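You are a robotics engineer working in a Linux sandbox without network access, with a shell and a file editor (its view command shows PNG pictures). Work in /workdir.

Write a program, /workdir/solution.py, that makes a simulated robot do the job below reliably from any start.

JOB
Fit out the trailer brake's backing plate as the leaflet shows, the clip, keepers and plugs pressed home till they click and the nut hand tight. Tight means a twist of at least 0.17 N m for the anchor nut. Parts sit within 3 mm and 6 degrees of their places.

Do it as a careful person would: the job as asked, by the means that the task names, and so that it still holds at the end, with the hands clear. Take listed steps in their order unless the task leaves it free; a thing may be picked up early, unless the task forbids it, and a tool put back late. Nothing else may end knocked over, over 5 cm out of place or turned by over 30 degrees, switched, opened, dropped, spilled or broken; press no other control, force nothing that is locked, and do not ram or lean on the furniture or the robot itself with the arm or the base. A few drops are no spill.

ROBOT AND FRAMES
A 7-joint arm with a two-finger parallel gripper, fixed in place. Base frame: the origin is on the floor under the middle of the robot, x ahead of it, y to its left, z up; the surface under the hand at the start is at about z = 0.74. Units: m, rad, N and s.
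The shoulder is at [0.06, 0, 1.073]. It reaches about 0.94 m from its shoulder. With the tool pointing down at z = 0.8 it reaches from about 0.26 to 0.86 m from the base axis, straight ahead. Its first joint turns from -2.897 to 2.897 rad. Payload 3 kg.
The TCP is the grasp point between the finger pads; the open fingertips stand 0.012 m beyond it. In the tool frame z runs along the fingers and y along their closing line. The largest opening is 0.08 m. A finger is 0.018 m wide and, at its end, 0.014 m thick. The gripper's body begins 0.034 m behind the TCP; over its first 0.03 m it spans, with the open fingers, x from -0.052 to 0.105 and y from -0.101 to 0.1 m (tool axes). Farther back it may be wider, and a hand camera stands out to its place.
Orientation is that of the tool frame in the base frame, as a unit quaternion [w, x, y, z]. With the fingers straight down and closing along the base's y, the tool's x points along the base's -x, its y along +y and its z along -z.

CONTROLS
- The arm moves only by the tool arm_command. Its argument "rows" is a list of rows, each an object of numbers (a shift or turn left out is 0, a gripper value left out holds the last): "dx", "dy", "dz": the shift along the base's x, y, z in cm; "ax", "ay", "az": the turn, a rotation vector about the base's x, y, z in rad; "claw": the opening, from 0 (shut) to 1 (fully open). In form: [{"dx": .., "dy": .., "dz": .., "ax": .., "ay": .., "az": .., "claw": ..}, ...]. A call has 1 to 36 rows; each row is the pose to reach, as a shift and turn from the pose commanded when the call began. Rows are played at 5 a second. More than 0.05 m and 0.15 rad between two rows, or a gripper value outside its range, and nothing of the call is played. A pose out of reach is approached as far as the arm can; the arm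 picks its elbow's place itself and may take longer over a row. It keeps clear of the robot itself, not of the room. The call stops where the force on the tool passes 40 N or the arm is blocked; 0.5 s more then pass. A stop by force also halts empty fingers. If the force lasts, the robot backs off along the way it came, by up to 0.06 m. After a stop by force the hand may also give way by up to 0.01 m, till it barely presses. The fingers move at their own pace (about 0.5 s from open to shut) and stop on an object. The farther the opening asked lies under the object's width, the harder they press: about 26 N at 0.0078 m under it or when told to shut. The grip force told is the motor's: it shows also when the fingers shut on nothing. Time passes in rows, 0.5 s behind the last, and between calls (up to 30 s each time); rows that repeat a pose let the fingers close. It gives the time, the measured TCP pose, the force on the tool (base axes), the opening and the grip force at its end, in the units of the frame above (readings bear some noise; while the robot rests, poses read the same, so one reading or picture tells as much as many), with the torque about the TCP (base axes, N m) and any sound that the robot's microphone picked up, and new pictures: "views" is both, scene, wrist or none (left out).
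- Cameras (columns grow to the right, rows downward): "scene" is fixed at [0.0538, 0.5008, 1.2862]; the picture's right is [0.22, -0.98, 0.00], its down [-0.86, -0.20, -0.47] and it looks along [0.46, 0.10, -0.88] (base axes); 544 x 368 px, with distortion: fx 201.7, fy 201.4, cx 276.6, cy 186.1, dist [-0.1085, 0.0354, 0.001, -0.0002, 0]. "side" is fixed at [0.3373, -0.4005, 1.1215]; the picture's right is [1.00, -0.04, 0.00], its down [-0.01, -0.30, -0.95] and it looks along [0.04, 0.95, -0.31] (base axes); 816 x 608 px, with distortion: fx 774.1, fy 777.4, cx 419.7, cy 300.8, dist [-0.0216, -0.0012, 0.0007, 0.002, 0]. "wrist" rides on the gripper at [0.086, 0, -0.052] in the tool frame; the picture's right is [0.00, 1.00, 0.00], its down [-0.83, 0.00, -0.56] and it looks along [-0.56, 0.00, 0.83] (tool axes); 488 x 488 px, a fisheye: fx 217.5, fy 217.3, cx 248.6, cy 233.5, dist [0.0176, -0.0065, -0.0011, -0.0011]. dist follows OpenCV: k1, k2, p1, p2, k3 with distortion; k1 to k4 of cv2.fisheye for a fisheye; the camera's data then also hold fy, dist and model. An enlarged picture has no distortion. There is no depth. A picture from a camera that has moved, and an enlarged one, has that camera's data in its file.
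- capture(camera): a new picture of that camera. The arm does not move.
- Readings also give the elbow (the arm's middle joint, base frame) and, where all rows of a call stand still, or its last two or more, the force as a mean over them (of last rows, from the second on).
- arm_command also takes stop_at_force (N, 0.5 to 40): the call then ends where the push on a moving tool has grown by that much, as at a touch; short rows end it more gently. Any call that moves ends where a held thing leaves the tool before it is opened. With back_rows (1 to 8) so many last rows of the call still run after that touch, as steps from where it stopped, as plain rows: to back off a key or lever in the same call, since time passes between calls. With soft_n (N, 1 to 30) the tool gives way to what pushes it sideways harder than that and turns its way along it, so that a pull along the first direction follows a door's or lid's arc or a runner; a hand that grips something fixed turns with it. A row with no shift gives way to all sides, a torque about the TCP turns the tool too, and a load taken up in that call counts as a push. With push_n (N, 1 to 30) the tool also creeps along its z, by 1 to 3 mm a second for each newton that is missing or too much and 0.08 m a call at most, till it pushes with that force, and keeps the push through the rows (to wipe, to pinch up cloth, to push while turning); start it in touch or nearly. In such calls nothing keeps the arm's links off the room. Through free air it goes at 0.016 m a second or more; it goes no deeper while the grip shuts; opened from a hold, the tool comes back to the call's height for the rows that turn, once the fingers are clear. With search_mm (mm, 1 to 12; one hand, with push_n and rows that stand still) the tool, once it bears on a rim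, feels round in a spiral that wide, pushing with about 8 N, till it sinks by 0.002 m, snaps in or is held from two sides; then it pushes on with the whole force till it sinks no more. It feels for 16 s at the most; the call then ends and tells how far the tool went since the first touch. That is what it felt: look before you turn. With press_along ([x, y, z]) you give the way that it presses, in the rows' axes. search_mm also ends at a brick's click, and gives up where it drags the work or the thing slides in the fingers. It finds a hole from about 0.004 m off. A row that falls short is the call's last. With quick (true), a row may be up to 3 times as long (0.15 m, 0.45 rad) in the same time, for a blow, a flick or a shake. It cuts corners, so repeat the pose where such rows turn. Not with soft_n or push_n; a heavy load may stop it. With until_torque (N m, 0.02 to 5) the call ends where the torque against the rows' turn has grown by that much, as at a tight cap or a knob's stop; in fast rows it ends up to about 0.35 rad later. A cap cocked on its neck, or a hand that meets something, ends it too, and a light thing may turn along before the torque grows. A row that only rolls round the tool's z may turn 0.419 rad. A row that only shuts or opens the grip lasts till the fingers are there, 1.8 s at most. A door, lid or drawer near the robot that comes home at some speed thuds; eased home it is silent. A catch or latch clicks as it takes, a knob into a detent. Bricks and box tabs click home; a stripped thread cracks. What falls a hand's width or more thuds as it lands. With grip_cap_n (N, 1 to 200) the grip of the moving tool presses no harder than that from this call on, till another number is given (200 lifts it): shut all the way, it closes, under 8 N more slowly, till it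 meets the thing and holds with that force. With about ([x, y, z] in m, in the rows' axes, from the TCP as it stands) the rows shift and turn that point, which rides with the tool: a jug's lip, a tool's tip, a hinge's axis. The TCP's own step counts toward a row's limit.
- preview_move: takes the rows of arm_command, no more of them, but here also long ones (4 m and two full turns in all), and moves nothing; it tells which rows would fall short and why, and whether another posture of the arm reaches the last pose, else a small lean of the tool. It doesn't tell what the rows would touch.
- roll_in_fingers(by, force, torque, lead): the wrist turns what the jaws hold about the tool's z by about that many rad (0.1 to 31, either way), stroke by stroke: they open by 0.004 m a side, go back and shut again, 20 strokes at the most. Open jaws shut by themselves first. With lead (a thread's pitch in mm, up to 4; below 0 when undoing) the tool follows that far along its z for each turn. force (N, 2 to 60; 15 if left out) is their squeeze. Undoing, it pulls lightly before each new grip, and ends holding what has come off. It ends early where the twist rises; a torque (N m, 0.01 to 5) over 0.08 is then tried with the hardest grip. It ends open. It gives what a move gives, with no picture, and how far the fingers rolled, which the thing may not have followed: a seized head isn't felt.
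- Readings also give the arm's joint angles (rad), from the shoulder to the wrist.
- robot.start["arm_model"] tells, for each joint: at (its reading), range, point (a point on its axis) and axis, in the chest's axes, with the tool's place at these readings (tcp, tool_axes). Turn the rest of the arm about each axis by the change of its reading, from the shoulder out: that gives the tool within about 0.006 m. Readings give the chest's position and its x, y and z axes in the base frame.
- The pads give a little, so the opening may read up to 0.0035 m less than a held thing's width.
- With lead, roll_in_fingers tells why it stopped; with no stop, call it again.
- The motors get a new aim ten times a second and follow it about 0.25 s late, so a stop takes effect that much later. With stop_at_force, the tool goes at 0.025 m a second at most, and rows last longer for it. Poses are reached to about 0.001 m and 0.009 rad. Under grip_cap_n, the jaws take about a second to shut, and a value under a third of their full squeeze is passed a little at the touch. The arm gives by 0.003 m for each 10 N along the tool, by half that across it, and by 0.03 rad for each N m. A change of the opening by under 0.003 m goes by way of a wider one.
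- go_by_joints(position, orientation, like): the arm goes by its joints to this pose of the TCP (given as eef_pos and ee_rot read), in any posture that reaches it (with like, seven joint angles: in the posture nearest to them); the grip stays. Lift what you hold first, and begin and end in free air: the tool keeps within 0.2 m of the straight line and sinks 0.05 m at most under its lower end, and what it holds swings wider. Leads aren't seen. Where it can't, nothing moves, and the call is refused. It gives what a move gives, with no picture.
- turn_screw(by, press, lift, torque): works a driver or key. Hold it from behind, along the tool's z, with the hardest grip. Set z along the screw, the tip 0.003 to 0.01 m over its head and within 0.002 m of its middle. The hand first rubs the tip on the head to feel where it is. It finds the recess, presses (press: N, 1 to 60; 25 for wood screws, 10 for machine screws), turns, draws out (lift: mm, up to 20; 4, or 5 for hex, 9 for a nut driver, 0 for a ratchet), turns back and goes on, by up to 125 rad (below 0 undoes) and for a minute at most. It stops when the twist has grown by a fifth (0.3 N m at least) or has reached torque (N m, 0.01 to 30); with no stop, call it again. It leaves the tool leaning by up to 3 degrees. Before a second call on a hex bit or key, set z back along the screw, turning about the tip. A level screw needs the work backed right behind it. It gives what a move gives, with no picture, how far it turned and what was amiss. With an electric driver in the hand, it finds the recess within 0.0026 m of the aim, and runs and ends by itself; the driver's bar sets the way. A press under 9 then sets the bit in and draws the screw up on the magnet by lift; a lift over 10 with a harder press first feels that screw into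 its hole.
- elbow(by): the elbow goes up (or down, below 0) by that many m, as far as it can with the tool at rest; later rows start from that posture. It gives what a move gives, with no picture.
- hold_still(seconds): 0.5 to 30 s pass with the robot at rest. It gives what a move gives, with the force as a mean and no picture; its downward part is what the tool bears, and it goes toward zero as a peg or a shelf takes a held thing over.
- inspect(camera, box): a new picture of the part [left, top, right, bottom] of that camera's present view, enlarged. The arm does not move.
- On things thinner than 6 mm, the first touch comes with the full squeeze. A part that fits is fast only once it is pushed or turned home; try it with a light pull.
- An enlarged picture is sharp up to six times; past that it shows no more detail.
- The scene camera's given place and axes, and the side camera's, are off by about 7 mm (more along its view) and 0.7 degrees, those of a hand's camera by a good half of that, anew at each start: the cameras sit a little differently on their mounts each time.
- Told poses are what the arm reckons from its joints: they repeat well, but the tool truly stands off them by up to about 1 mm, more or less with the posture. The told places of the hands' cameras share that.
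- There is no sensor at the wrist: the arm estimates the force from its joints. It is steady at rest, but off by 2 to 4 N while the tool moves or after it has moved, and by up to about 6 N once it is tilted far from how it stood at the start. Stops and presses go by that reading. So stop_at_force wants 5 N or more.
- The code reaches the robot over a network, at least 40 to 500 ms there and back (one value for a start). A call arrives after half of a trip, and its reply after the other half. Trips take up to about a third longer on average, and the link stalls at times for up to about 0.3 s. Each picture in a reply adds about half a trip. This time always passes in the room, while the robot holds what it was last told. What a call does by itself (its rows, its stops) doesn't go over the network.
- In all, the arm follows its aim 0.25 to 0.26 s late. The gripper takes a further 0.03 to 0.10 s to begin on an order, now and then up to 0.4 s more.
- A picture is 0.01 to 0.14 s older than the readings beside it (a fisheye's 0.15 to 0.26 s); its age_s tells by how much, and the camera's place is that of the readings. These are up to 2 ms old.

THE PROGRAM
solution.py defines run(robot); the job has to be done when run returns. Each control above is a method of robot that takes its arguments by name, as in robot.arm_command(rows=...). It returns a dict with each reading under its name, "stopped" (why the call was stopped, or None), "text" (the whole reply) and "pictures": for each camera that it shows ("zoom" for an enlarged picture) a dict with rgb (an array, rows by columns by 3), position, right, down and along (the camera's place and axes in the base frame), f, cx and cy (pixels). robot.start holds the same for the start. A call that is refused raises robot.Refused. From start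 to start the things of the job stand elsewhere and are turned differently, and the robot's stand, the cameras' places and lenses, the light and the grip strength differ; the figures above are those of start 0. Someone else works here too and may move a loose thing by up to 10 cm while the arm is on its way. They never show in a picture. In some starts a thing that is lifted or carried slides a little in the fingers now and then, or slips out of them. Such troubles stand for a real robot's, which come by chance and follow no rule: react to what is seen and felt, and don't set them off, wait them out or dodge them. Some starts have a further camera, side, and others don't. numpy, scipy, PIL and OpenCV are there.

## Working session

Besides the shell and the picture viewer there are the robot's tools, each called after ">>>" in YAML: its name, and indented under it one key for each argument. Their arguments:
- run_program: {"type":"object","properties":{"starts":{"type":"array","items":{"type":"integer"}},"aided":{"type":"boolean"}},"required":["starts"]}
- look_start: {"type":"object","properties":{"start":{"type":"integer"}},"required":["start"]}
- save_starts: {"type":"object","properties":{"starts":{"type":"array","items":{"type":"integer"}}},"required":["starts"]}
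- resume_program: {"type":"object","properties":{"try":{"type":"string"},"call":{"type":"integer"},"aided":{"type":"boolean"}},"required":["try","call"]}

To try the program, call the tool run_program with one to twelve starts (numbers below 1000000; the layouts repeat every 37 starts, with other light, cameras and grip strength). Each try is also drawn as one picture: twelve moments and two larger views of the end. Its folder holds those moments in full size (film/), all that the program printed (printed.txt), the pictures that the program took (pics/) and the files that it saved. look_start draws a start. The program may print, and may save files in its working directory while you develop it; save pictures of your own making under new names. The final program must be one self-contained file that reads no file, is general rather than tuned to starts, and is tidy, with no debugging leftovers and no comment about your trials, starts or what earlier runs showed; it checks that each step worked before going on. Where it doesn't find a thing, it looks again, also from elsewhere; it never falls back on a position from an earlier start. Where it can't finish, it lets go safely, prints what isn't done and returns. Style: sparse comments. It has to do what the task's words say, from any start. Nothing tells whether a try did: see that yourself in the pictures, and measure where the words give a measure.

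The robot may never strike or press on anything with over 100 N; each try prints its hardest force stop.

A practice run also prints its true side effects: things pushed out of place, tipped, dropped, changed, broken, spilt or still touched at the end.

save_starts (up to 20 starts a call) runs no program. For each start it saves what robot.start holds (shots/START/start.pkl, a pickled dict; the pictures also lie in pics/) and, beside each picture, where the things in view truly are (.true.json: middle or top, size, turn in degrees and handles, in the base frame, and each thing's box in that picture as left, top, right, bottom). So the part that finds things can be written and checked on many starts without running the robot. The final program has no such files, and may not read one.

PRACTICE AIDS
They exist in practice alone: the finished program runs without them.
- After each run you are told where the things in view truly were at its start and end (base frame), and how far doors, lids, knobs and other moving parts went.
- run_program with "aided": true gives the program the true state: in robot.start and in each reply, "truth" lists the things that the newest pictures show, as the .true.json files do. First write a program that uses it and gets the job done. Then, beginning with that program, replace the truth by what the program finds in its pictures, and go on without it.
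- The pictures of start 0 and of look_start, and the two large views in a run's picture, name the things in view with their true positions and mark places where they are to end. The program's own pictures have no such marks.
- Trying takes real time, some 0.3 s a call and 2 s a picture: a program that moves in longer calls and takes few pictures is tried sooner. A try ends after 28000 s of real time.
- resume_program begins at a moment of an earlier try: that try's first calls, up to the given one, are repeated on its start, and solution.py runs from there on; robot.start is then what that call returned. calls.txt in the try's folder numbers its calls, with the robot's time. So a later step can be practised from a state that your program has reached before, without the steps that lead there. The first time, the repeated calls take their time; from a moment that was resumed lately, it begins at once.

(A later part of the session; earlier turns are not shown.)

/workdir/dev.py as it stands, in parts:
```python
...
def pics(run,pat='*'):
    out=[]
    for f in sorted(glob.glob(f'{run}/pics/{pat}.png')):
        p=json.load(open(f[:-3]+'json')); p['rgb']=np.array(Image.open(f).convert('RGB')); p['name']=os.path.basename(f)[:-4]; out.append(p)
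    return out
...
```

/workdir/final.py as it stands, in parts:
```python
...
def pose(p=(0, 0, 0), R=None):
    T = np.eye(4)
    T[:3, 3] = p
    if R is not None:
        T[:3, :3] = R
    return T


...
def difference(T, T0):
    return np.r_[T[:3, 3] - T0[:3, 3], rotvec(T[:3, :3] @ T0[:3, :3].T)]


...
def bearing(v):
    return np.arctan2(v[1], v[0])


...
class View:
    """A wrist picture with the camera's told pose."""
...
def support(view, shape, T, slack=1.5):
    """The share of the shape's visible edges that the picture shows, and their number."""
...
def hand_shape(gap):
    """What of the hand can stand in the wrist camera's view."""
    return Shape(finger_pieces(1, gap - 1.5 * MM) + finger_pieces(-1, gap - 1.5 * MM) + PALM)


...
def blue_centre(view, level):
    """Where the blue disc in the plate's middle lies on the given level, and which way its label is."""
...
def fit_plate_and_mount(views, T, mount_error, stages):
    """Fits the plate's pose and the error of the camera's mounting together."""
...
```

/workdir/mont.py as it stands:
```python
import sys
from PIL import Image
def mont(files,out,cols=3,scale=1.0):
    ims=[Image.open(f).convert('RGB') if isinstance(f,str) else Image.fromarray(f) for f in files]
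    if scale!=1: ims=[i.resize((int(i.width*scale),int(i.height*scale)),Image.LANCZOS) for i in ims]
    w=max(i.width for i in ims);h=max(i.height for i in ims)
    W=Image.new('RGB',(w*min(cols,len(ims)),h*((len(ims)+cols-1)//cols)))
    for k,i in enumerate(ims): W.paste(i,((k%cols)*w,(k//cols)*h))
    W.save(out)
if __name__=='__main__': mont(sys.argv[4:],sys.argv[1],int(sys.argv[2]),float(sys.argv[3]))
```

```bash
cd /workdir && cat src/c_arm.py; cat dev.py devrun.py build.py
```

```text
# ---------------------------------------------------------------- the arm

UPPER_ARM, FOREARM, FOREARM_KINK, WRIST_OFFSET, HAND_LENGTH = 0.3266, 0.3928, 0.211, 0.088, 0.207
STRAIGHT_DOWN = np.diag([-1.0, 1.0, -1.0])


def attitude(yaw, lean=(0, 0, 0)):
    """Fingers down with the camera looking toward yaw, then turned by the rotation vector lean."""
    return rot(lean) @ rot(yaw * Z) @ STRAIGHT_DOWN


def viewpoint(at, distance, slant, yaw, tilt):
    """The tool pose whose camera sees a point from that far and that slant, looking toward yaw."""
    R = attitude(yaw) @ rot(tilt * Y)
    return pose(at + distance * (np.cos(slant) * Z - np.sin(slant) * heading(yaw)) - R @ CAMERA_MOUNT[:3, 3], R)


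def yaw_and_lean(R):
    upright = swing(-Z, R[:, 2])
    return bearing(-(upright.T @ R)[:, 0]), rotvec(upright)


def short_steps(A, B):
    """Poses that lead from A to B within the limits of a row."""
    d = difference(B, A)
    n = int(max(norm(d[:3]) / 0.048, norm(d[3:]) / 0.147)) + 1
    return [nudged(A, d * k / n) for k in range(1, n)] + [B]


class Arm:
    """Moves the tool to absolute poses, in the frame of the wrist camera's told places."""

    def __init__(self, robot):
        self.robot = robot
        start = robot.start
        model = start["arm_model"]
        self.shoulder = np.array(start["chest position"]) + model["point"][1]
        self.roll_range = model["range"][6]
        self.offsets = []
        self.mount_error, self.white = np.eye(4), np.full(3, 128.0)
        self.claw = FULLY_OPEN
        self.clicked = False
        self.read(start)
        self.aim = self.at

    def read(self, reply):
        w, x, y, z = reply["ee_rot"]
        self.told = pose(reply["eef_pos"], Rotation.from_quat([x, y, z, w]).as_matrix())
        self.at = nudged(self.told, np.mean(self.offsets[-12:], 0)) if self.offsets else self.told
        self.force = np.array(reply["force"], float)
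        self.opening, self.squeeze = reply["opening"], reply["grip_force"]
        self.twist, self.roll = reply["joint angles"][2], reply["joint angles"][6]
        self.stopped = reply["stopped"]
        self.clicked |= any(line.startswith("heard") and ("snap" in line or "click" in line)
                            for line in reply["text"].splitlines())

    def posture(self, T):
        """Spare reach (m) of the elbow-up posture for a tool pose, and its wrist's bend, sway and roll (rad)."""
        axis = T[:3, 2]
        hub = T[:3, 3] - HAND_LENGTH * axis - self.shoulder
        out = outward = unit(np.cross(axis, np.cross(Z, hub)))
        across = np.cross(axis, outward)
        for _ in range(5):
            wrist = hub - WRIST_OFFSET * out
            span = norm(wrist)
            inner = np.arccos(np.clip((span ** 2 + FOREARM ** 2 - UPPER_ARM ** 2) / (2 * span * FOREARM), -1, 1))
            pitch = np.arcsin(wrist[2] / span) - inner - FOREARM_KINK
            forearm = np.cos(pitch) * unit(wrist * [1, 1, 0]) + np.sin(pitch) * Z
            bend = np.arctan2(forearm @ outward, forearm @ axis)
            sway = np.arctan2(forearm @ across, max(forearm @ outward, 0) + 0.1)
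            out = rot(sway * axis) @ outward
        middle = np.mean(self.roll_range)
        roll = middle + wrap(np.arctan2(np.cross(out, -T[:3, 0]) @ axis, -out @ T[:3, 0]) - middle)
        return UPPER_ARM + FOREARM - span, bend, sway, roll

    def reaches(self, T, spare=0.004, slack=0.15):
        left, bend, sway, roll = self.posture(T)
        slack += 0.3 * abs(sway)
        return (spare < left < 0.46 and bend > -0.3 and abs(sway) < (1.5 if bend > 0.2 else 0.9)
                and self.roll_range[0] + slack < roll < self.roll_range[1] - slack)

    def within_reach(self, T, spare=0.015):
        return shifted(T, unit((T[:3, 3] - self.shoulder) * [1, 1, 0]) * min(0, self.posture(T)[0] - spare))

    def roll_from(self, T, roll):
        """The tool's yaw counted from the arm's plane, unwrapped like the given roll."""
        return roll + wrap(bearing(T[:3, 3] - self.shoulder) - yaw_and_lean(T[:3, :3])[0] - roll)

    def between(self, A, B, roll_a):
        """A function of 0..1 that leads from pose A to B without winding the wrist past its stops."""
        a, b = self.roll_from(A, roll_a), self.roll_from(B, self.posture(B)[3])
        if norm(rotvec(B[:3, :3] @ A[:3, :3].T)) < 0.2:
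            b = a + wrap(b - a)
        lean_a, lean_b = yaw_and_lean(A[:3, :3])[1], yaw_and_lean(B[:3, :3])[1]
        yaw_a, yaw_b = bearing(A[:3, 3] - self.shoulder) - a, bearing(B[:3, 3] - self.shoulder) - b

        out_a, out_b = ((T[:3, 3] - self.shoulder) * [1, 1, 0] for T in (A, B))
        far = norm(out_b - out_a) > 0.1

        def at(t):
            T = pose(A[:3, 3] + t * (B[:3, 3] - A[:3, 3]),
                     attitude(yaw_a + t * (yaw_b - yaw_a), lean_a + t * (lean_b - lean_a)))
            out = out_a + t * (out_b - out_a)
            if far:
                T = shifted(T, unit(out) * max(0, min(0.4, norm(out_a), norm(out_b)) - norm(out)))
            if far or turn > 0.2:
                T = self.within_reach(T, 0.02 * min(1, 5 * t, 5 - 5 * t))
            return T if t < 1 else B
        turn = abs(yaw_b - yaw_a) + norm(lean_b - lean_a)
        return at, turn

    def route(self, waypoints, step=0.04, turn=0.135):
        poses, A, roll = [], self.aim, self.roll
        for B in waypoints:
            at, angle = self.between(A, B, roll)
            n = max(1, int(np.ceil(max(norm(B[:3, 3] - A[:3, 3]) / step, angle / turn))))
            marks = np.arange(1, n + 1) / n if n < 3 else np.r_[(np.arange(n) + 0.5) / n, 1]
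            poses += [at(t) for t in marks] + [B] * (n > 2)
            A, roll = B, self.posture(B)[3]
        return poses

    def play(self, poses, claw=None, touching=False, **options):
        """Runs through the poses, one a row. True if nothing stopped the arm."""
        if claw is not None:
            self.claw = float(np.clip(claw, 0, FULLY_OPEN))
        poses = [T for A, B in zip([self.aim] + poses, poses) for T in short_steps(A, B)]
        while poses:
            chunk = []
            for T in poses[:36]:
                d = difference(T, self.aim)
                if chunk and norm(d[3:]) > 2.9:
                    break
                chunk.append(dict(zip(("dx", "dy", "dz", "ax", "ay", "az"), (d * [100, 100, 100, 1, 1, 1]).tolist()),
                                  claw=self.claw / FULLY_OPEN))
            last, poses = poses[len(chunk) - 1], poses[len(chunk):]
            self.read(self.robot.arm_command(rows=chunk, **options))
            astray = not touching and norm(self.at[:3, 3] - last[:3, 3]) > 0.012
            self.aim = self.at if self.stopped or astray else last
            if self.stopped or astray:
                return False
        return True

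    def go(self, *waypoints, step=0.04, turn=0.135, rest=0, **options):
        return self.play(self.route(waypoints, step, turn) + [waypoints[-1]] * rest, **options)

    def home_in(self, T):
        """Goes the last bit to T, correcting by the readings."""
        for _ in range(3):
            self.aim = self.at
            if norm(difference(T, self.at) * [1, 1, 0.5, 0.04, 0.04, 0.04]) < 0.3 * MM or not self.go(T, step=0.006, rest=1):
                break

    def grip(self, width):
        for _ in range(2):
            if self.play([self.aim] * 2, claw=width, touching=True):
                break

    def wait(self, seconds=0.5):
        self.read(self.robot.hold_still(seconds=seconds))

    def raise_elbow(self):
        if abs(self.twist) > 0.55:
            self.read(self.robot.elbow(by=0.25))

    def untwist(self):
        """Turns the upper arm back by half a turn, here in free air, if it has swung over."""
        x, y, z, w = Rotation.from_matrix(self.told[:3, :3]).as_quat().tolist()
        like = [bearing(self.at[:3, 3] - self.shoulder), 0, 0, 2.1, 0, 1.0, self.posture(self.at)[3]]
        try:
            self.read(self.robot.go_by_joints(position=self.told[:3, 3].tolist(), orientation=[w, x, y, z],
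                                              like=[float(angle) for angle in like]))
        except self.robot.Refused as trouble:
            print(f"The arm keeps its posture: {trouble}")
        self.aim = self.at

    def camera(self, T=None):
        return (self.at if T is None else T) @ CAMERA_MOUNT @ self.mount_error

    def picture(self, points=None, margin=0.0):
        """A wrist picture: the whole view, or enlarged round the given points."""
        if points is None:
            view = View(self.robot.capture(camera="wrist")["pictures"]["wrist"])
        else:
            lens = View(self.robot.start["pictures"]["wrist"])
            local = apply(inv(self.camera()), np.reshape(points, (-1, 3)))
            px = lens.pixels(local)
            pad = max(lens.focal[0] * margin / norm(local).mean(), 4)
            middle = np.clip((px.min(0) + px.max(0)) / 2, 60, lens.size - 60)
            half = np.clip(np.ptp(px, axis=0) / 2 + pad, 36, 170)
            box = np.r_[np.maximum(middle - half, 20), np.minimum(middle + half, lens.size - 20)]
            view = View(self.robot.inspect(camera="wrist", box=box.tolist())["pictures"]["zoom"])
        self.aim = self.at = view.tool = view.told @ inv(CAMERA_MOUNT)
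        self.offsets.append(difference(self.at, self.told))
        view.cam = view.told @ self.mount_error
        view.hand, view.white = (hand_shape(self.opening), view.tool), self.white
        return view
import sys,glob,pickle,json,types,os
import numpy as np, cv2
from mont import mont
def source():
    return ''.join(open(f).read() for f in sorted(glob.glob('/workdir/src/*.py')))
def load():
    m=types.ModuleType('sol'); sys.modules['sol']=m
    for f in sorted(glob.glob('/workdir/src/*.py')): exec(compile(open(f).read(),f,'exec'),m.__dict__)
    return m
S=load()
def overlay(view,items,scale=1,spacing=4):
    im=cv2.resize(view.rgb,None,fx=scale,fy=scale,interpolation=cv2.INTER_CUBIC).copy()
    cols=[(255,0,255),(0,255,255),(255,255,0),(0,255,0)]
    for n,(shape,T) in enumerate(items):
        i,t=S.outline(view,shape,T,spacing)
        if len(i)==0: continue
        p,_=S.edge_points(shape,i,t)
        for u in view.project(S.apply(T,p)):
            x,y=np.round((u+.5)*scale-.5).astype(int)
            k=1+(scale>1); im[max(y,0):y+k,max(x,0):x+k]=cols[n%4]
    return im
def ortho(view,T,half,res,z=0):
    n=int(2*half/res); g=(np.arange(n)-n/2)*res
    P=np.stack(np.broadcast_arrays(g[None,:],-g[:,None],z),-1)
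    return S.sample(view.rgb,view.project(S.apply(T,P)))
def grid(im,half,res,step):
    im=im.copy(); n=im.shape[0]
    for v in np.arange(-int(half/step)*step,half,step):
        k=int(round(n/2+v/res))
        if 0<=k<n:
            im[::4,k]=(255,255,0); im[k,::4]=(255,255,0)
            cv2.putText(im,'%d'%round(v*1000),(k+1,10),0,0.33,(255,255,255)); cv2.putText(im,'%d'%round(-v*1000),(0,k-2),0,0.33,(255,255,255))
    return im
def tri(views,pxs):
    A=np.zeros((3,3));b=np.zeros(3)
    for v,p in zip(views,pxs):
        d=v.rays(np.array(p,float)); M=np.eye(3)-np.outer(d,d); A+=M; b+=M@v.cam[:3,3]
    return np.linalg.solve(A,b)
from PIL import Image
def pics(run,pat='*'):
    out=[]
    for f in sorted(glob.glob(f'{run}/pics/{pat}.png')):
        p=json.load(open(f[:-3]+'json')); p['rgb']=np.array(Image.open(f).convert('RGB')); p['name']=os.path.basename(f)[:-4]; out.append(p)
    return out
_a=np.arctan2(0.5626,0.8267)
MOUNT=S.pose([0.0865,0,-0.052],np.array([[0,1,0],[-np.cos(_a),0,-np.sin(_a)],[-np.sin(_a),0,np.cos(_a)]]).T)
NAMES={'curved magnet lever':'lever','short green spring':'green spring','round brake magnet':'magnet','brown lined brake shoe':'brown shoe','grey lined brake shoe':'grey shoe','star wheel adjuster':'adjuster','spring seat':'seat','red hold down spring':'red spring','wide anchor washer':'washer','white magnet clip':'clip','gold spring keeper':'keeper','rubber blanking plug':'plug','anchor nut':'nut'}
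STARTS=(0,1,3,4,7,8,10,13,18,23,24)
def truth(s):
    seen={}
    for f in glob.glob(f'/workdir/shots/{s%37}/pics/*.true.json'):
        for t in json.load(open(f))['things']:
            if t['name'] in NAMES: seen[(t['name'],tuple(t['centre']))]=(NAMES[t['name']],np.array(t['centre']),t['tilt'],t['yaw'])
    return list(seen.values())
def data(s):
    d=pickle.load(open(f'/workdir/runs/009_start{s}/log2.pkl','rb'))
    for v in d['survey']+d['fish']+d['calib']:
        v.blockers=[]; v.hand=(S.hand_shape(0.08),v.tool); v.covered=None; v.known=np.ones((488,488),bool); v.white=np.zeros(3)
    w=S.plate_grey(d['calib'],d['P'])
    for v in d['survey']+d['fish']+d['calib']: v.white=w
    return d
np.set_printoptions(suppress=True,linewidth=170)
import sys,os,pickle,time,traceback,copy,io
sys.path.insert(0,'/workdir')
from dev import S,np
import sol
from sol import *
cv2.setNumThreads(1)
def fmt(x):
    if isinstance(x,np.ndarray): return '['+' '.join('%.1f'%v for v in x.ravel())+']'
    if isinstance(x,(float,np.floating)): return '%.2f'%x
    return str(x).replace('np.float64','')
class P:
    n=0; t=0; p=np.zeros(3); truth={}
    def __init__(s,robot): s.r=robot; s.start=robot.start; s.Refused=robot.Refused
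    def __getattr__(s,name):
        f=getattr(s.r,name)
        def call(**k):
            o=f(**k); P.n+=1; P.t=o.get('time',P.t)
            for t in (o.get('truth') or []): P.truth[t['name'],tuple(np.round(t.get('centre',[0]),2))]=t
            with open('calls.log','a') as L:
                k2={a:(len(b) if a=='rows' else b) for a,b in k.items() if a!='box'}
                extra=[l for l in o['text'].splitlines() if not l.startswith(('time','eef_pos','ee_rot','force','wrist_torque','opening','grip_force','joint','elbow','chest'))]
                if 'rows' in k:
                    r=k['rows'][-1]; c=np.array([r['dx'],r['dy'],r['dz']])*10; extra=['cmd',fmt(c),'err',fmt((np.array(o['eef_pos'])-P.p)*1e3-c)]+[e[:200] for e in extra if not e.startswith(('mean','hardest','stops so'))]
                P.p=np.array(o['eef_pos']) if 'eef_pos' in o else P.p
                print(P.n,fmt(P.t),name,k2,*( [fmt(np.array(o['eef_pos'])*1e3),fmt(np.array(o['force'])),o['opening'],o['grip_force'],np.round(o['joint angles'],2).tolist(),extra] if name not in('inspect','capture') else []),file=L)
            return o
        return call
def log(*a):
    with open('log.txt','a') as L: print(f'{P.n:4d} {P.t:5.0f}',*map(fmt,a),file=L)
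class Pk(pickle.Pickler):
    def persistent_id(s,o):
        if isinstance(o,Kind): return ('k',o.name)
        if isinstance(o,Shape):
            for n,k in KINDS.items():
                if k.shape is o: return ('s',n)
            for n in ('PLATE','PLATE_FITTINGS','LEAFLET'):
                if getattr(sol,n) is o: return ('g',n)
        if isinstance(o,P): return ('r','')
class Up(pickle.Unpickler):
    robot=None
    def persistent_load(s,i): return {'k':lambda n:KINDS[n],'s':lambda n:KINDS[n].shape,'g':lambda n:getattr(sol,n),'r':lambda n:s.robot}[i[0]](i[1])
def slim(v):
    v=copy.copy(v); v.blurred={}; v.covered=None; return v
def keep(tag,views,job,*a):
    os.makedirs('keep',exist_ok=True)
    with open(f'keep/{P.n:04d}_{tag.replace(" ","")}.pkl','wb') as f: Pk(f).dump(dict(tag=tag,views=[slim(v) for v in views],plate=job.bench.plate,leaflet=job.bench.leaflet,parts=job.bench.parts,hold=job.hold,width=job.width,lever=job.lever,opening=job.arm.opening,a=a))
def load(f,robot=None):
    u=Up(open(f,'rb')); u.robot=robot; return u.load()
def tilt_of(T): return round(float(np.degrees(angle_between(T[:3,2],Z))),1)
def log_stock(b):
    log('stock',len(b.parts),'; '.join(f"{p.kind.name} {fmt(b.local(p.centre)[:2]*1e3)} {tilt_of(p.T):.0f} q{p.quality:.2f}" for p in b.parts if not p.fitted))
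sol.log,sol.keep,sol.tilt_of,sol.log_stock=log,keep,tilt_of,log_stock
def save(job,k):
    os.makedirs('state',exist_ok=True)
    b=job.bench
    with open(f'state/{k:02d}.pkl','wb') as f: Pk(f).dump(dict(n=P.n,plate=b.plate,leaflet=b.leaflet,parts=b.parts,lever=job.lever,arm={a:v for a,v in vars(job.arm).items() if a!='robot'}))
def play(robot,resume=None,first=0,last=17,only=None,then=None,setup=None):
    robot=P(robot)
    if resume: robot.start=dict(pickle.load(open('/workdir/shots/0/start.pkl','rb')),**{k:v for k,v in robot.start.items() if k!='pictures'})
    if resume: robot.start['pictures']=pickle.load(open(resume+'/start.pkl','rb'))
    pickle.dump(robot.start['pictures'],open('start.pkl','wb'))
    job=Job(robot)
    try:
        if resume:
            d=load(f'{resume}/state/{first:02d}.pkl'); P.n=d['n']
            vars(job.arm).update(d['arm']); job.bench=Bench(d['plate']); job.bench.parts=d['parts']; job.lever=d['lever']
            job.bench.leaflet=d['leaflet']; job.bench.chart()
            job.planner=Planner(job.arm,job.bench)
            if job.lever is None: job.lever=np.eye(4)
        else: job.get_bearings()
        if setup: setup(job)
        for k,step in enumerate(STEPS):
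            if k<first or k>=last or (only and k not in only): continue
            save(job,k); log('=====',k,step.kind.name,'cpu',time.process_time())
            job.fit(step)
        if then: then(job)
        save(job,last); log('done'); job.withdraw()
    except Exception: log(traceback.format_exc()); print(traceback.format_exc()[-600:])
from dev import NAMES
import re
def start_no(): return int(re.findall(r'start(\d+)',os.getcwd())[-1])
def stress(job,steps,seed,inject=True,rmax=0.145):
    """drop the part of each of these steps once on its way, over the plate"""
    rng=np.random.default_rng(seed); arm=job.arm; st=dict(on=False,truth=[]); fit0,travel0,read0,search0=job.fit,job.travel,arm.read,job.search_plate
    def travel(T,claw=None):
        if not(st['on'] and job.held and job.bench.on_plate(T[:3,3])): return travel0(T,claw)
        play0=arm.play
        def play(poses,**k):
            poses=[T for A,B in zip([arm.aim]+poses,poses) for T in short_steps(A,B)]
            ok=[i for i,Q in enumerate(poses[:-3]) if norm(job.bench.local(Q[:3,3])[:2])<rmax and norm(Q[:2,3]-poses[-1][:2,3])>0.02]
            if not ok: return play0(poses,**k)
            i=int(rng.choice(ok)); st['on']=False
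            if i>20: play0(poses[:i-10]); poses=poses[i-10:]; i=10
            rows=[dict(zip(("dx","dy","dz","ax","ay","az"),(difference(Q,arm.aim)*[100,100,100,1,1,1]).tolist()),claw=(job.width+0.006)/0.08 if j>=i else 0) for j,Q in enumerate(poses[:i+3])]
            log('DROP',job.held.kind.name,job.bench.local(poses[i][:3,3])/MM)
            arm.read(job.robot.arm_command(rows=rows)); arm.aim=arm.at; arm.grip(0); arm.stopped='left the tool'; return False
        arm.play=play
        try: return travel0(T,claw)
        finally: del arm.play
    def search(kind):
        search0(kind)
    def truth_of(kind):
        b=job.bench; out=[]
        for t in P.truth.values():
            if NAMES.get(t['name'])==kind.name: out.append((np.array(t['centre']),t['tilt'],t['yaw']))
        return out
    survey0=job.survey
    def survey(kind):
        P.truth={}; survey0(kind); b=job.bench
        for c,tilt,yaw in truth_of(kind):
            near=[p for p in b.parts if p.kind is kind and norm(p.centre-c)<(0.008 if kind.round else 0.035)]
            if near and near[0].fitted: continue
            log('TRUTH',kind.name,b.local(c)/MM,tilt,yaw,'seen' if near else 'MISSED')
            if not near and inject:
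                b.parts=[p for p in b.parts if p.fitted or p.kind is not kind or any(norm(p.centre-c2)<0.008 for c2,_,_ in truth_of(kind))]
                b.parts.append(Part(kind,pose(c-kind.middle)))
    def fit(step):
        st['on']=STEPS.index(step) in steps
        try: fit0(step)
        except Stuck as e:
            log('STUCK',e)
            if job.still_held(): job.set_down()
            if STEPS.index(step) in (0,4,5): raise
    job.travel,job.fit,job.survey=travel,fit,survey
def bench_of(d):
    b=Bench(d['plate']); b.parts=d['parts']; b.leaflet=d['leaflet']; b.chart()
    for p in b.parts: p.doubted=False
    return b
import glob,re
out=[]
for f in sorted(glob.glob('/workdir/src/*.py')):
    out+=[l for l in open(f).read().splitlines() if not l.rstrip().endswith('# dev')]
s='\n'.join(out)+'\n'
compile(s,'solution.py','exec')
open('/workdir/final.py','w').write(s); print(len(out),'lines')
```

```bash
cd /workdir && ls runs/018_start30/pics | head -40; head -12 runs/018_start30/log.txt | cut -c1-600; for s in 25 26 27 28 29 30 31 32 33 34 35 36; do head -1 runs/018_start$s/log.txt | cut -c1-200; done; cat src/b_models.py
```

```text
000_scene.json
000_scene.png
000_side.json
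000_side.png
000_wrist.json
000_wrist.png
002_wrist.json
002_wrist.png
005_zoom.json
005_zoom.png
007_zoom.json
007_zoom.png
010_zoom.json
010_zoom.png
012_zoom.json
012_zoom.png
015_zoom.json
015_zoom.png
017_zoom.json
017_zoom.png
020_wrist.json
020_wrist.png
021_zoom.json
021_zoom.png
022_zoom.json
022_zoom.png
024_wrist.json
024_wrist.png
025_zoom.json
025_zoom.png
026_zoom.json
026_zoom.png
029_wrist.json
029_wrist.png
030_zoom.json
030_zoom.png
031_zoom.json
031_zoom.png
033_wrist.json
033_wrist.png
  34    39 plate [533.7 343.2 761.0] [3.1 2.4 -5.9 6.4 -6.6 5.1] True
  34    39 stock 16 grey shoe [339.9 79.7] 2 q0.83; brown shoe [-336.3 34.4] 1 q0.76; lever [-186.4 44.6] 1 q0.74; magnet [175.7 -111.1] 168 q0.47; adjuster [300.5 -136.6] 90 q0.67; keeper [172.2 172.8] 0 q0.62; keeper [371.8 -118.5] 0 q0.61; red spring [53.6 172.6] 0 q0.82; red spring [252.4 -70.4] 0 q0.74; green spring [-203.0 -75.8] 0 q0.70; seat [215.4 113.2] 0 q0.74; plug [45.0 -192.2] 0 q0.70; nut [233.2 -182.9] 36 q0.56; seat [167.9 113.0] 0 q0.55; plug [304.4 -95.2] 0 q0.53; clip [-258.6 372.8] 100 q0.46
  34    39 ===== 0 lever cpu 14.36
  38    60 examine lever [('lever', (0.77))] moved [-0.4 1.0 0.1] tilt 0.60 gap -0.67
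  40    63 pregrasp 0.64 shift [0.9 -1.7 -0.5] astray 2.03 tool tilt 0.60 hold [-0.0 -59.9 13.2] open 26.00
  40    63 no take True
  44    69 examine lever [('lever', (0.75))] moved [-0.0 -0.1 0.3] tilt 0.60 gap -0.36
  46    74 pregrasp 0.71 shift [0.0 -1.7 -0.3] astray 1.07 tool tilt 0.60 hold [0.0 59.9 13.2] open 26.00
  49    79 gripped [0.1 0.2 0.6 -1.3 3.6 -0.0] 19.50 18.00 [0.6 -1.2 2.1]
  51    82 in hand 0.82 [-1.7 -1.0 1.6 -7.0 8.8 10.5] 19.50
  51    82 set down [-505.8 -102.1 -5.1] tool 1.00 part 0.60
  53    88   down [-0.4 0.5 -0.1 -1.4 -4.1 0.4] None
  34    44 plate [392.1 343.1 759.0] [2.3 0.3 3.5 1.3 3.4 -1.1] True
  34    39 plate [533.1 201.6 760.5] [-2.2 1.6 0.7 2.2 -1.1 -6.8] True
  34    37 plate [532.5 271.7 761.7] [2.2 0.9 -9.8 -2.7 5.3 2.3] True
  34    37 plate [497.4 237.1 759.9] [3.4 -3.8 6.0 5.7 6.5 2.2] True
  34    37 plate [534.8 343.1 760.8] [3.0 -3.1 6.4 -1.6 0.9 4.1] True
  34    39 plate [533.7 343.2 761.0] [3.1 2.4 -5.9 6.4 -6.6 5.1] True
  34    38 plate [322.4 484.8 760.1] [2.9 -2.6 5.2 0.4 3.0 2.4] True
  34    39 plate [392.8 413.4 760.0] [-2.5 4.6 0.1 4.2 -5.5 7.8] True
  34    41 plate [321.4 483.1 761.4] [3.7 1.8 -10.5 8.7 -1.5 -8.2] True
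  34    38 plate [533.8 272.8 760.0] [-7.1 -0.4 -10.6 0.3 0.4 -2.6] True
  34    39 plate [392.1 343.5 760.1] [0.9 4.1 7.7 -0.4 -1.6 -0.5] True
  34    50 plate [569.9 166.7 761.2] [1.2 2.9 0.7 -5.8 -3.8 2.8] True


# ---------------------------------------------------------------- the brake
# Plate frame, in mm: origin in the middle of the plate's face, y toward its TOP mark.

TABLE_TO_PLATE = 20.7 * MM
TABLE, BOARD = -TABLE_TO_PLATE, -11.7 * MM
BOARD_X, BOARD_Y = (-0.399, 0.399), (-0.179, 0.147)
TABLE_X, TABLE_Y = (-0.58, 0.62), (-0.217, 0.55)
WALL_X, SILL_X, SILL_Y, SILL_TOP = 0.635, 0.585, 0.0, 0.22
PLATE_RADIUS = 0.135
HOLD_PINS = [(-98.6, 0.0), (98.6, 0.0)]
SHOE_PINS = [(-62.0, 79.4), (62.0, 79.4)]
SOCKETS = [(50.6, 35.4), (59.7, -16.0)]
GUIDES = [(-38.4, -26.9), (-59.6, -41.7)]
LEVER_PIN, POST, STUD, CRADLE = (-15.5, 57.95), (0.0, -60.0), (0.0, 101.8), (0.0, -103.5)


def cradle(x, y, z):
    pieces = []
    for side in (-1, 1):
        xs = (x + 4.9 * side, x + 11 * side)
        pieces.append(block(xs, (y - 11.7, y + 11.7), (z, z + 11)))
        for end in (-1, 1):
            pieces.append(block(xs, (y + 7.8 * end, y + 11.7 * end), (z + 11, z + 20)))
            pieces.append(block(xs, (y + 10.4 * end, y + 11.7 * end), (z + 20, z + 24.4)))
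    return pieces


def plate_pieces():
    pieces = [ring(35.6, 131.7, -0.1, 0, n=40), ring(131.9, 134.9, -3, 5.5, n=32),
              rod(16.1, 0, 22.2, at=STUD), rod(6.25, 22.2, 41.8, 1.2, at=STUD, n=24),
              rod(4.55, 0, 24.1, 1.2, at=LEVER_PIN, n=24)]
    for at in HOLD_PINS:
        pieces += [rod(9.05, 0, 18.5, at=at, n=24), rod(3.15, 18.5, 58.2, 0.85, at=at, n=16)]
    for at in SHOE_PINS:
        pieces += [rod(9.05, 0, 18.5, at=at, n=24), rod(5.0, 18.5, 30.2, 1.2, at=at, n=24)]
    pieces += [ring(6.3, 10.9, 0, 7.8, at=at) for at in SOCKETS]
    pieces += [lathe([(0, 0), (2.95, 0), (2.95, 10), (1.1, 14), (0, 14)], at=at, n=12) for at in GUIDES]
    return pieces + cradle(*CRADLE, 0)


def holder_pieces():
    """The wooden rests and pegs of the kit's board."""
    low, high = BOARD / MM, BOARD / MM + 8
    pieces = cradle(301, -141, low) + [block((163, 177), (-154, -97), (low, high)),
                                       rod(4.2, low, low + 10, at=(-170, -75), n=12)]
    for x in (168, 215):
        pieces += [ring(6.3, 10, low, high, at=(x, -55), n=16), rod(2.7, low, low + 10, at=(x, 55), n=8),
                   block((x - 5, x + 5), (94, 127), (low, high))]
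    for angle in (130, 180, 258):
        pieces += moved(pose((-0.1595, 0.0495, 0), rot(np.radians(angle) * Z)), [block((43, 74), (-5, 5), (low, high))])
    return pieces


def coil(inner, outer, height, bend):
    h, c = height / 2, bend
    right = [(outer - c, -h), (outer - 0.3 * c, 0.3 * c - h), (outer, c - h),
             (outer, h - c), (outer - 0.3 * c, h - 0.3 * c), (outer - c, h)]
    return [lathe(right + [(inner + outer - r, z) for r, z in right[::-1]], smooth=True)]


def cap(outer, inner, height, depth):
    h = height / 2
    return [lathe([(inner, -h), (outer, -h), (outer, h - 0.8), (outer - 0.8, h), (0, h), (0, depth - h),
                   (inner, depth - h)])]


def hexagon(flats, bore, height):
    r, h = flats / 2, height / 2
    v, q, drawn = lathe([(bore, -h), (r, -h), (r, 1 - h), (r, h - 1), (r, h), (bore, h)], n=24)
    side = np.isin(np.arange(len(v)) % 6, (2, 3))
    v[side, :2] /= np.cos(np.arctan2(v[side, 1], v[side, 0]) % (np.pi / 3) - np.pi / 6)[:, None]
    return [(v, q, lambda a, b: a % 6 in (0, 1, 4, 5) if a // 6 != b // 6 else a % 24 == 2 and b == a + 1)]


def shoe(side, lining):
    def arc(a, b):
        return (a, b) if side > 0 else (180 - b, 180 - a)
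    pin = side > 0
    return [ring(84.8, 118.2, 18.5, 21.6, arc=arc(-64.9, 78), n=28),
            ring(118.2, 120.3, 0, 39.8, arc=arc(-63.3, 70.1), n=28),
            ring(120.3, 125.2, 0.8, 39, arc=arc(*lining), n=28),
            ring(3.73, 3.74, 18.5, 21.62, at=HOLD_PINS[pin], n=16),
            ring(5.62, 5.63, 18.5, 21.62, at=SHOE_PINS[pin], n=16)]


PLATE = Shape(plate_pieces())
CENTRE_RING = ring(35.6, 35.7, -0.1, 0, n=40)
PLATE_FITTINGS = Shape([CENTRE_RING] + plate_pieces()[1:])
PLATE_CENTRE = Shape([CENTRE_RING])
PLATE_ROUGHLY = Shape([CENTRE_RING] + [ring(6.3, 10.9, 7.7, 7.8, at=at) for at in SOCKETS])
LEAFLET = Shape([block((-210, 210), (0, 190), (0, 1))]
                + moved(pose(R=rot(np.pi / 3 * X)), [block((-210, 210), (0, 297), (-2, 0))]))
PLATE_POINTS, LEAFLET_POINTS = PLATE.cloud(0.8 * MM), LEAFLET.cloud(1.3 * MM)
HOLDER_POINTS = Shape(holder_pieces()).cloud(0.8 * MM)


class Kind:
    """A sort of part. Round ones are centred, with z up their axis; the others lie in the plate's frame."""

    def __init__(self, name, pieces, materials, count=1, round_=True, reversible=False, tilts=(0, 180)):
        self.name, self.materials, self.count = name, materials.split(), count
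        self.round, self.reversible, self.tilts = round_, reversible, tilts
        self.shape = Shape(pieces, materials)
        self.cloud = self.shape.cloud(0.9 * MM if round_ else 1.3 * MM)
        self.sparse = self.cloud[::len(self.cloud) // 500 + 1]
        self.middle = (self.cloud.min(0) + self.cloud.max(0)) / 2
        self.centred = Shape(moved(pose(-self.middle), pieces))
        self.radius = norm(self.cloud - self.middle).max()
        self.scale = 0.006 * np.sqrt(self.radius)
        self.templates = {}
        self.lining = self.cloud[(abs(norm(self.cloud[:, :2]) - 0.123) < MM) & (self.cloud[:, 2] > 0.038)][::5]


KINDS = {kind.name: kind for kind in [
    Kind("brown shoe", shoe(-1, (-40, 56.1)), "dark steel", round_=False),
    Kind("grey shoe", shoe(1, (-58, 66.2)), "dark steel", round_=False),
    Kind("lever", [ring(50.9, 68.9, 0, 8, arc=(112, 263), n=24), ring(5.1, 11, 0, 8, at=LEVER_PIN),
                   rod(12, 0, 8, at=POST), rod(5.05, 8, 51, 1.2, at=POST, n=24)], "gold", round_=False),
    Kind("magnet", [lathe([(5.6, -10), (24.9, -10), (24.9, 9), (23, 10), (18.8, 10), (11.05, 10), (6.8, 10),
                           (5.6, 8.8)], n=48)], "copper steel dark"),
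    Kind("adjuster", [lathe([(0, -39.8), (6.2, -39.8), (7, -39), (7, -2.9), (13.7, -2.9), (13.7, 2.9), (7, 2.9),
                             (7, 39), (6.2, 39.8), (0, 39.8)])], "steel gold", reversible=True, tilts=(60, 90)),
    Kind("washer", [ring(6.85, 21.95, -1.6, 1.6, n=48)], "steel", reversible=True, tilts=(0, 50)),
    Kind("keeper", cap(10.95, 3.9, 10.8, 8.5), "gold", count=2),
    Kind("plug", [lathe([(0, -9.5), (5, -9.5), (5.75, -8.7), (5.75, -2.45), (10.95, -2.45), (10.95, 7.5), (9, 9.5),
                         (0, 9.5)])], "dark", count=2),
    Kind("red spring", coil(4.0, 8.45, 21.6, 1.9), "red", count=2, reversible=True, tilts=(0, 90)),
    Kind("green spring", coil(5.8, 10.9, 12.2, 2.4), "green", reversible=True, tilts=(0, 90)),
    Kind("seat", [ring(3.7, 10.95, -2.7, 2.7)], "steel", count=2, reversible=True, tilts=(0, 90)),
    Kind("clip", cap(9.0, 5.8, 13.6, 10.8), "steel"),
    Kind("nut", hexagon(22.2, 6.5, 12), "steel", reversible=True, tilts=(0, 90)),
]}


# ---------------------------------------------------------------- the hand, in the tool frame

CAMERA_PITCH = np.arctan2(0.5626, 0.8267)
CAMERA_MOUNT = pose((0.0865, 0, -0.052), rot(-CAMERA_PITCH * Y) @ rot(np.pi / 2 * Z))
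FINGERTIP = 12 * MM
FULLY_OPEN = 0.08
PALM = [block((-19, 19), (-101, 101), (-50, -34)), block((-27, 27), (-101, 101), (-108, -50))]


def finger_pieces(side, gap):
    y = gap / 2 / MM
    return [block((-9, 9), (side * y, side * (y + 14)), (-5.5, 12)),
            block((-10, 10), (side * (y + 8), side * (y + 20)), (-13, -5.5)),
            block((-10.5, 10.5), (side * (y + 12), side * (y + 26)), (-34, -13))]


def hand_shape(gap):
    """What of the hand can stand in the wrist camera's view."""
    return Shape(finger_pieces(1, gap - 1.5 * MM) + finger_pieces(-1, gap - 1.5 * MM) + PALM)


FINGER_POINTS = Shape(finger_pieces(1, 0)).cloud(3 * MM)
BODY_POINTS = Shape([block((-21, 21), (-103, 103), (-50, -32)), block((-29, 29), (-103, 103), (-108, -50)),
                     block((-54, -27), (-27, 27), (-82, -42)), block((-46, 46), (-50, 50), (-200, -108)),
                     block((-55, 55), (-55, 55), (-285, -200)),
                     block((27, 70), (-7, 7), (-105, -62))]
                    + moved(CAMERA_MOUNT, [block((-15, 15), (-12, 15), (-28, 2))])).cloud(7 * MM)


@functools.cache
def hand_points(*gaps):
    """Points on the hand with the fingers at each of these openings, and the corners among them."""
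    points = np.vstack([(FINGER_POINTS + gap / 2 * Y) * [1, side, 1] for gap in gaps for side in (-1, 1)] + [BODY_POINTS])
    return points, points[ConvexHull(points).vertices]
```

```bash
cd /workdir && cat > t22.py <<'EOF'
import sys,time
from dev import *
import sol
from sol import *
cv2.setNumThreads(1)
def views_of(run):
    P=pics(run,'0[0-3]*'); P=[p for p in P if not p['name'].startswith('000')]
    vs=[]
    for p in P:
        v=View(p); v.tool=v.told@inv(CAMERA_MOUNT); v.hand=(hand_shape(0.08),v.tool); v.name=p['name']; vs.append(v)
    return vs
if __name__=='__main__':
  for run in sys.argv[1:]:
    vs=views_of('runs/'+run)
    first=vs[0]; close=vs[1:7]
    found=blue_centre(first,PLATE_LEVEL-3*MM)
    plate=pose(np.r_[found[0][:2],PLATE_LEVEL],rot((found[1]-np.pi/2)*Z))
    stages=([(PLATE_CENTRE, r) for r in (30, 16, 8, 4)] + [(PLATE_ROUGHLY, r) for r in (8, 5, 3)] + [(PLATE, r) for r in (5, 4, 3, 2, 2)])
    T,M=plate,np.eye(4)
    T,M=fit_plate_and_mount(close,T,M,stages)
    print(run,T[:3,3]/MM,np.degrees(bearing(T[:3,0])).round(2),np.degrees(bearing(plate[:3,0])).round(2),(difference(M,np.eye(4))/MM).round(1),np.round([support(v,PLATE,T)[0] for v in close],2))
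    for k in range(3):
        T,M=fit_plate_and_mount(close,T,M,[(PLATE,r) for r in (8,5,4,3,2,2)])
        print('   ',T[:3,3]/MM,np.degrees(bearing(T[:3,0])).round(2),(difference(M,np.eye(4))/MM).round(1),np.round([support(v,PLATE,T)[0] for v in close],2))
EOF
OMP_NUM_THREADS=1 python3 t22.py 018_start30 018_start29 018_start34
```

```text
018_start30 [533.76994658 343.11244063 761.53264394] -46.23 -45.63 [  3.7   2.1  -6.4   3.8 -10.6  10.9] [0.68 0.66 0.72 0.73 0.67 0.73]
    [533.76165133 343.10265051 761.71934059] -46.2 [  3.8   2.1  -6.6   3.5 -10.6  10.6] [0.68 0.66 0.73 0.73 0.67 0.72]
    [533.76465592 343.09374403 761.78254707] -46.21 [  3.8   2.1  -6.7   3.5 -10.6  10.7] [0.68 0.66 0.73 0.73 0.67 0.73]
    [533.76189937 343.08699241 761.80375618] -46.2 [  3.7   2.1  -6.7   3.5 -10.5  10.6] [0.68 0.66 0.73 0.73 0.68 0.73]
018_start29 [534.82890254 343.04888338 760.92497117] -44.83 -43.61 [ 2.5 -3.   6.2 -1.6  3.4  0.2] [0.71 0.69 0.73 0.74 0.68 0.71]
    [534.82890843 343.0483796  760.95138663] -44.84 [ 2.6 -3.   6.2 -1.7  3.3  0.2] [0.71 0.69 0.73 0.74 0.68 0.71]
    [534.82543095 343.04274942 760.95556549] -44.84 [ 2.6 -3.   6.2 -1.7  3.3  0.2] [0.71 0.69 0.73 0.74 0.68 0.71]
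    [534.82258003 343.04430453 760.94857561] -44.83 [ 2.6 -3.   6.2 -1.7  3.2  0.1] [0.71 0.69 0.73 0.74 0.68 0.72]
018_start34 [533.76953729 272.81431696 760.13263105] -44.98 -44.62 [ -6.8  -0.3 -10.6   0.6  -0.6  -3.7] [0.72 0.67 0.74 0.76 0.71 0.73]
    [533.76845077 272.81534353 760.08563398] -44.97 [ -6.8  -0.3 -10.6   0.6  -0.5  -3.8] [0.72 0.67 0.74 0.76 0.71 0.73]
    [533.76922865 272.81421731 760.08413003] -44.97 [ -6.8  -0.3 -10.6   0.6  -0.5  -3.8] [0.72 0.67 0.74 0.76 0.71 0.73]
    [533.76709577 272.8137207  760.08922621] -44.97 [ -6.8  -0.3 -10.6   0.6  -0.5  -3.8] [0.73 0.67 0.74 0.76 0.71 0.73]
```

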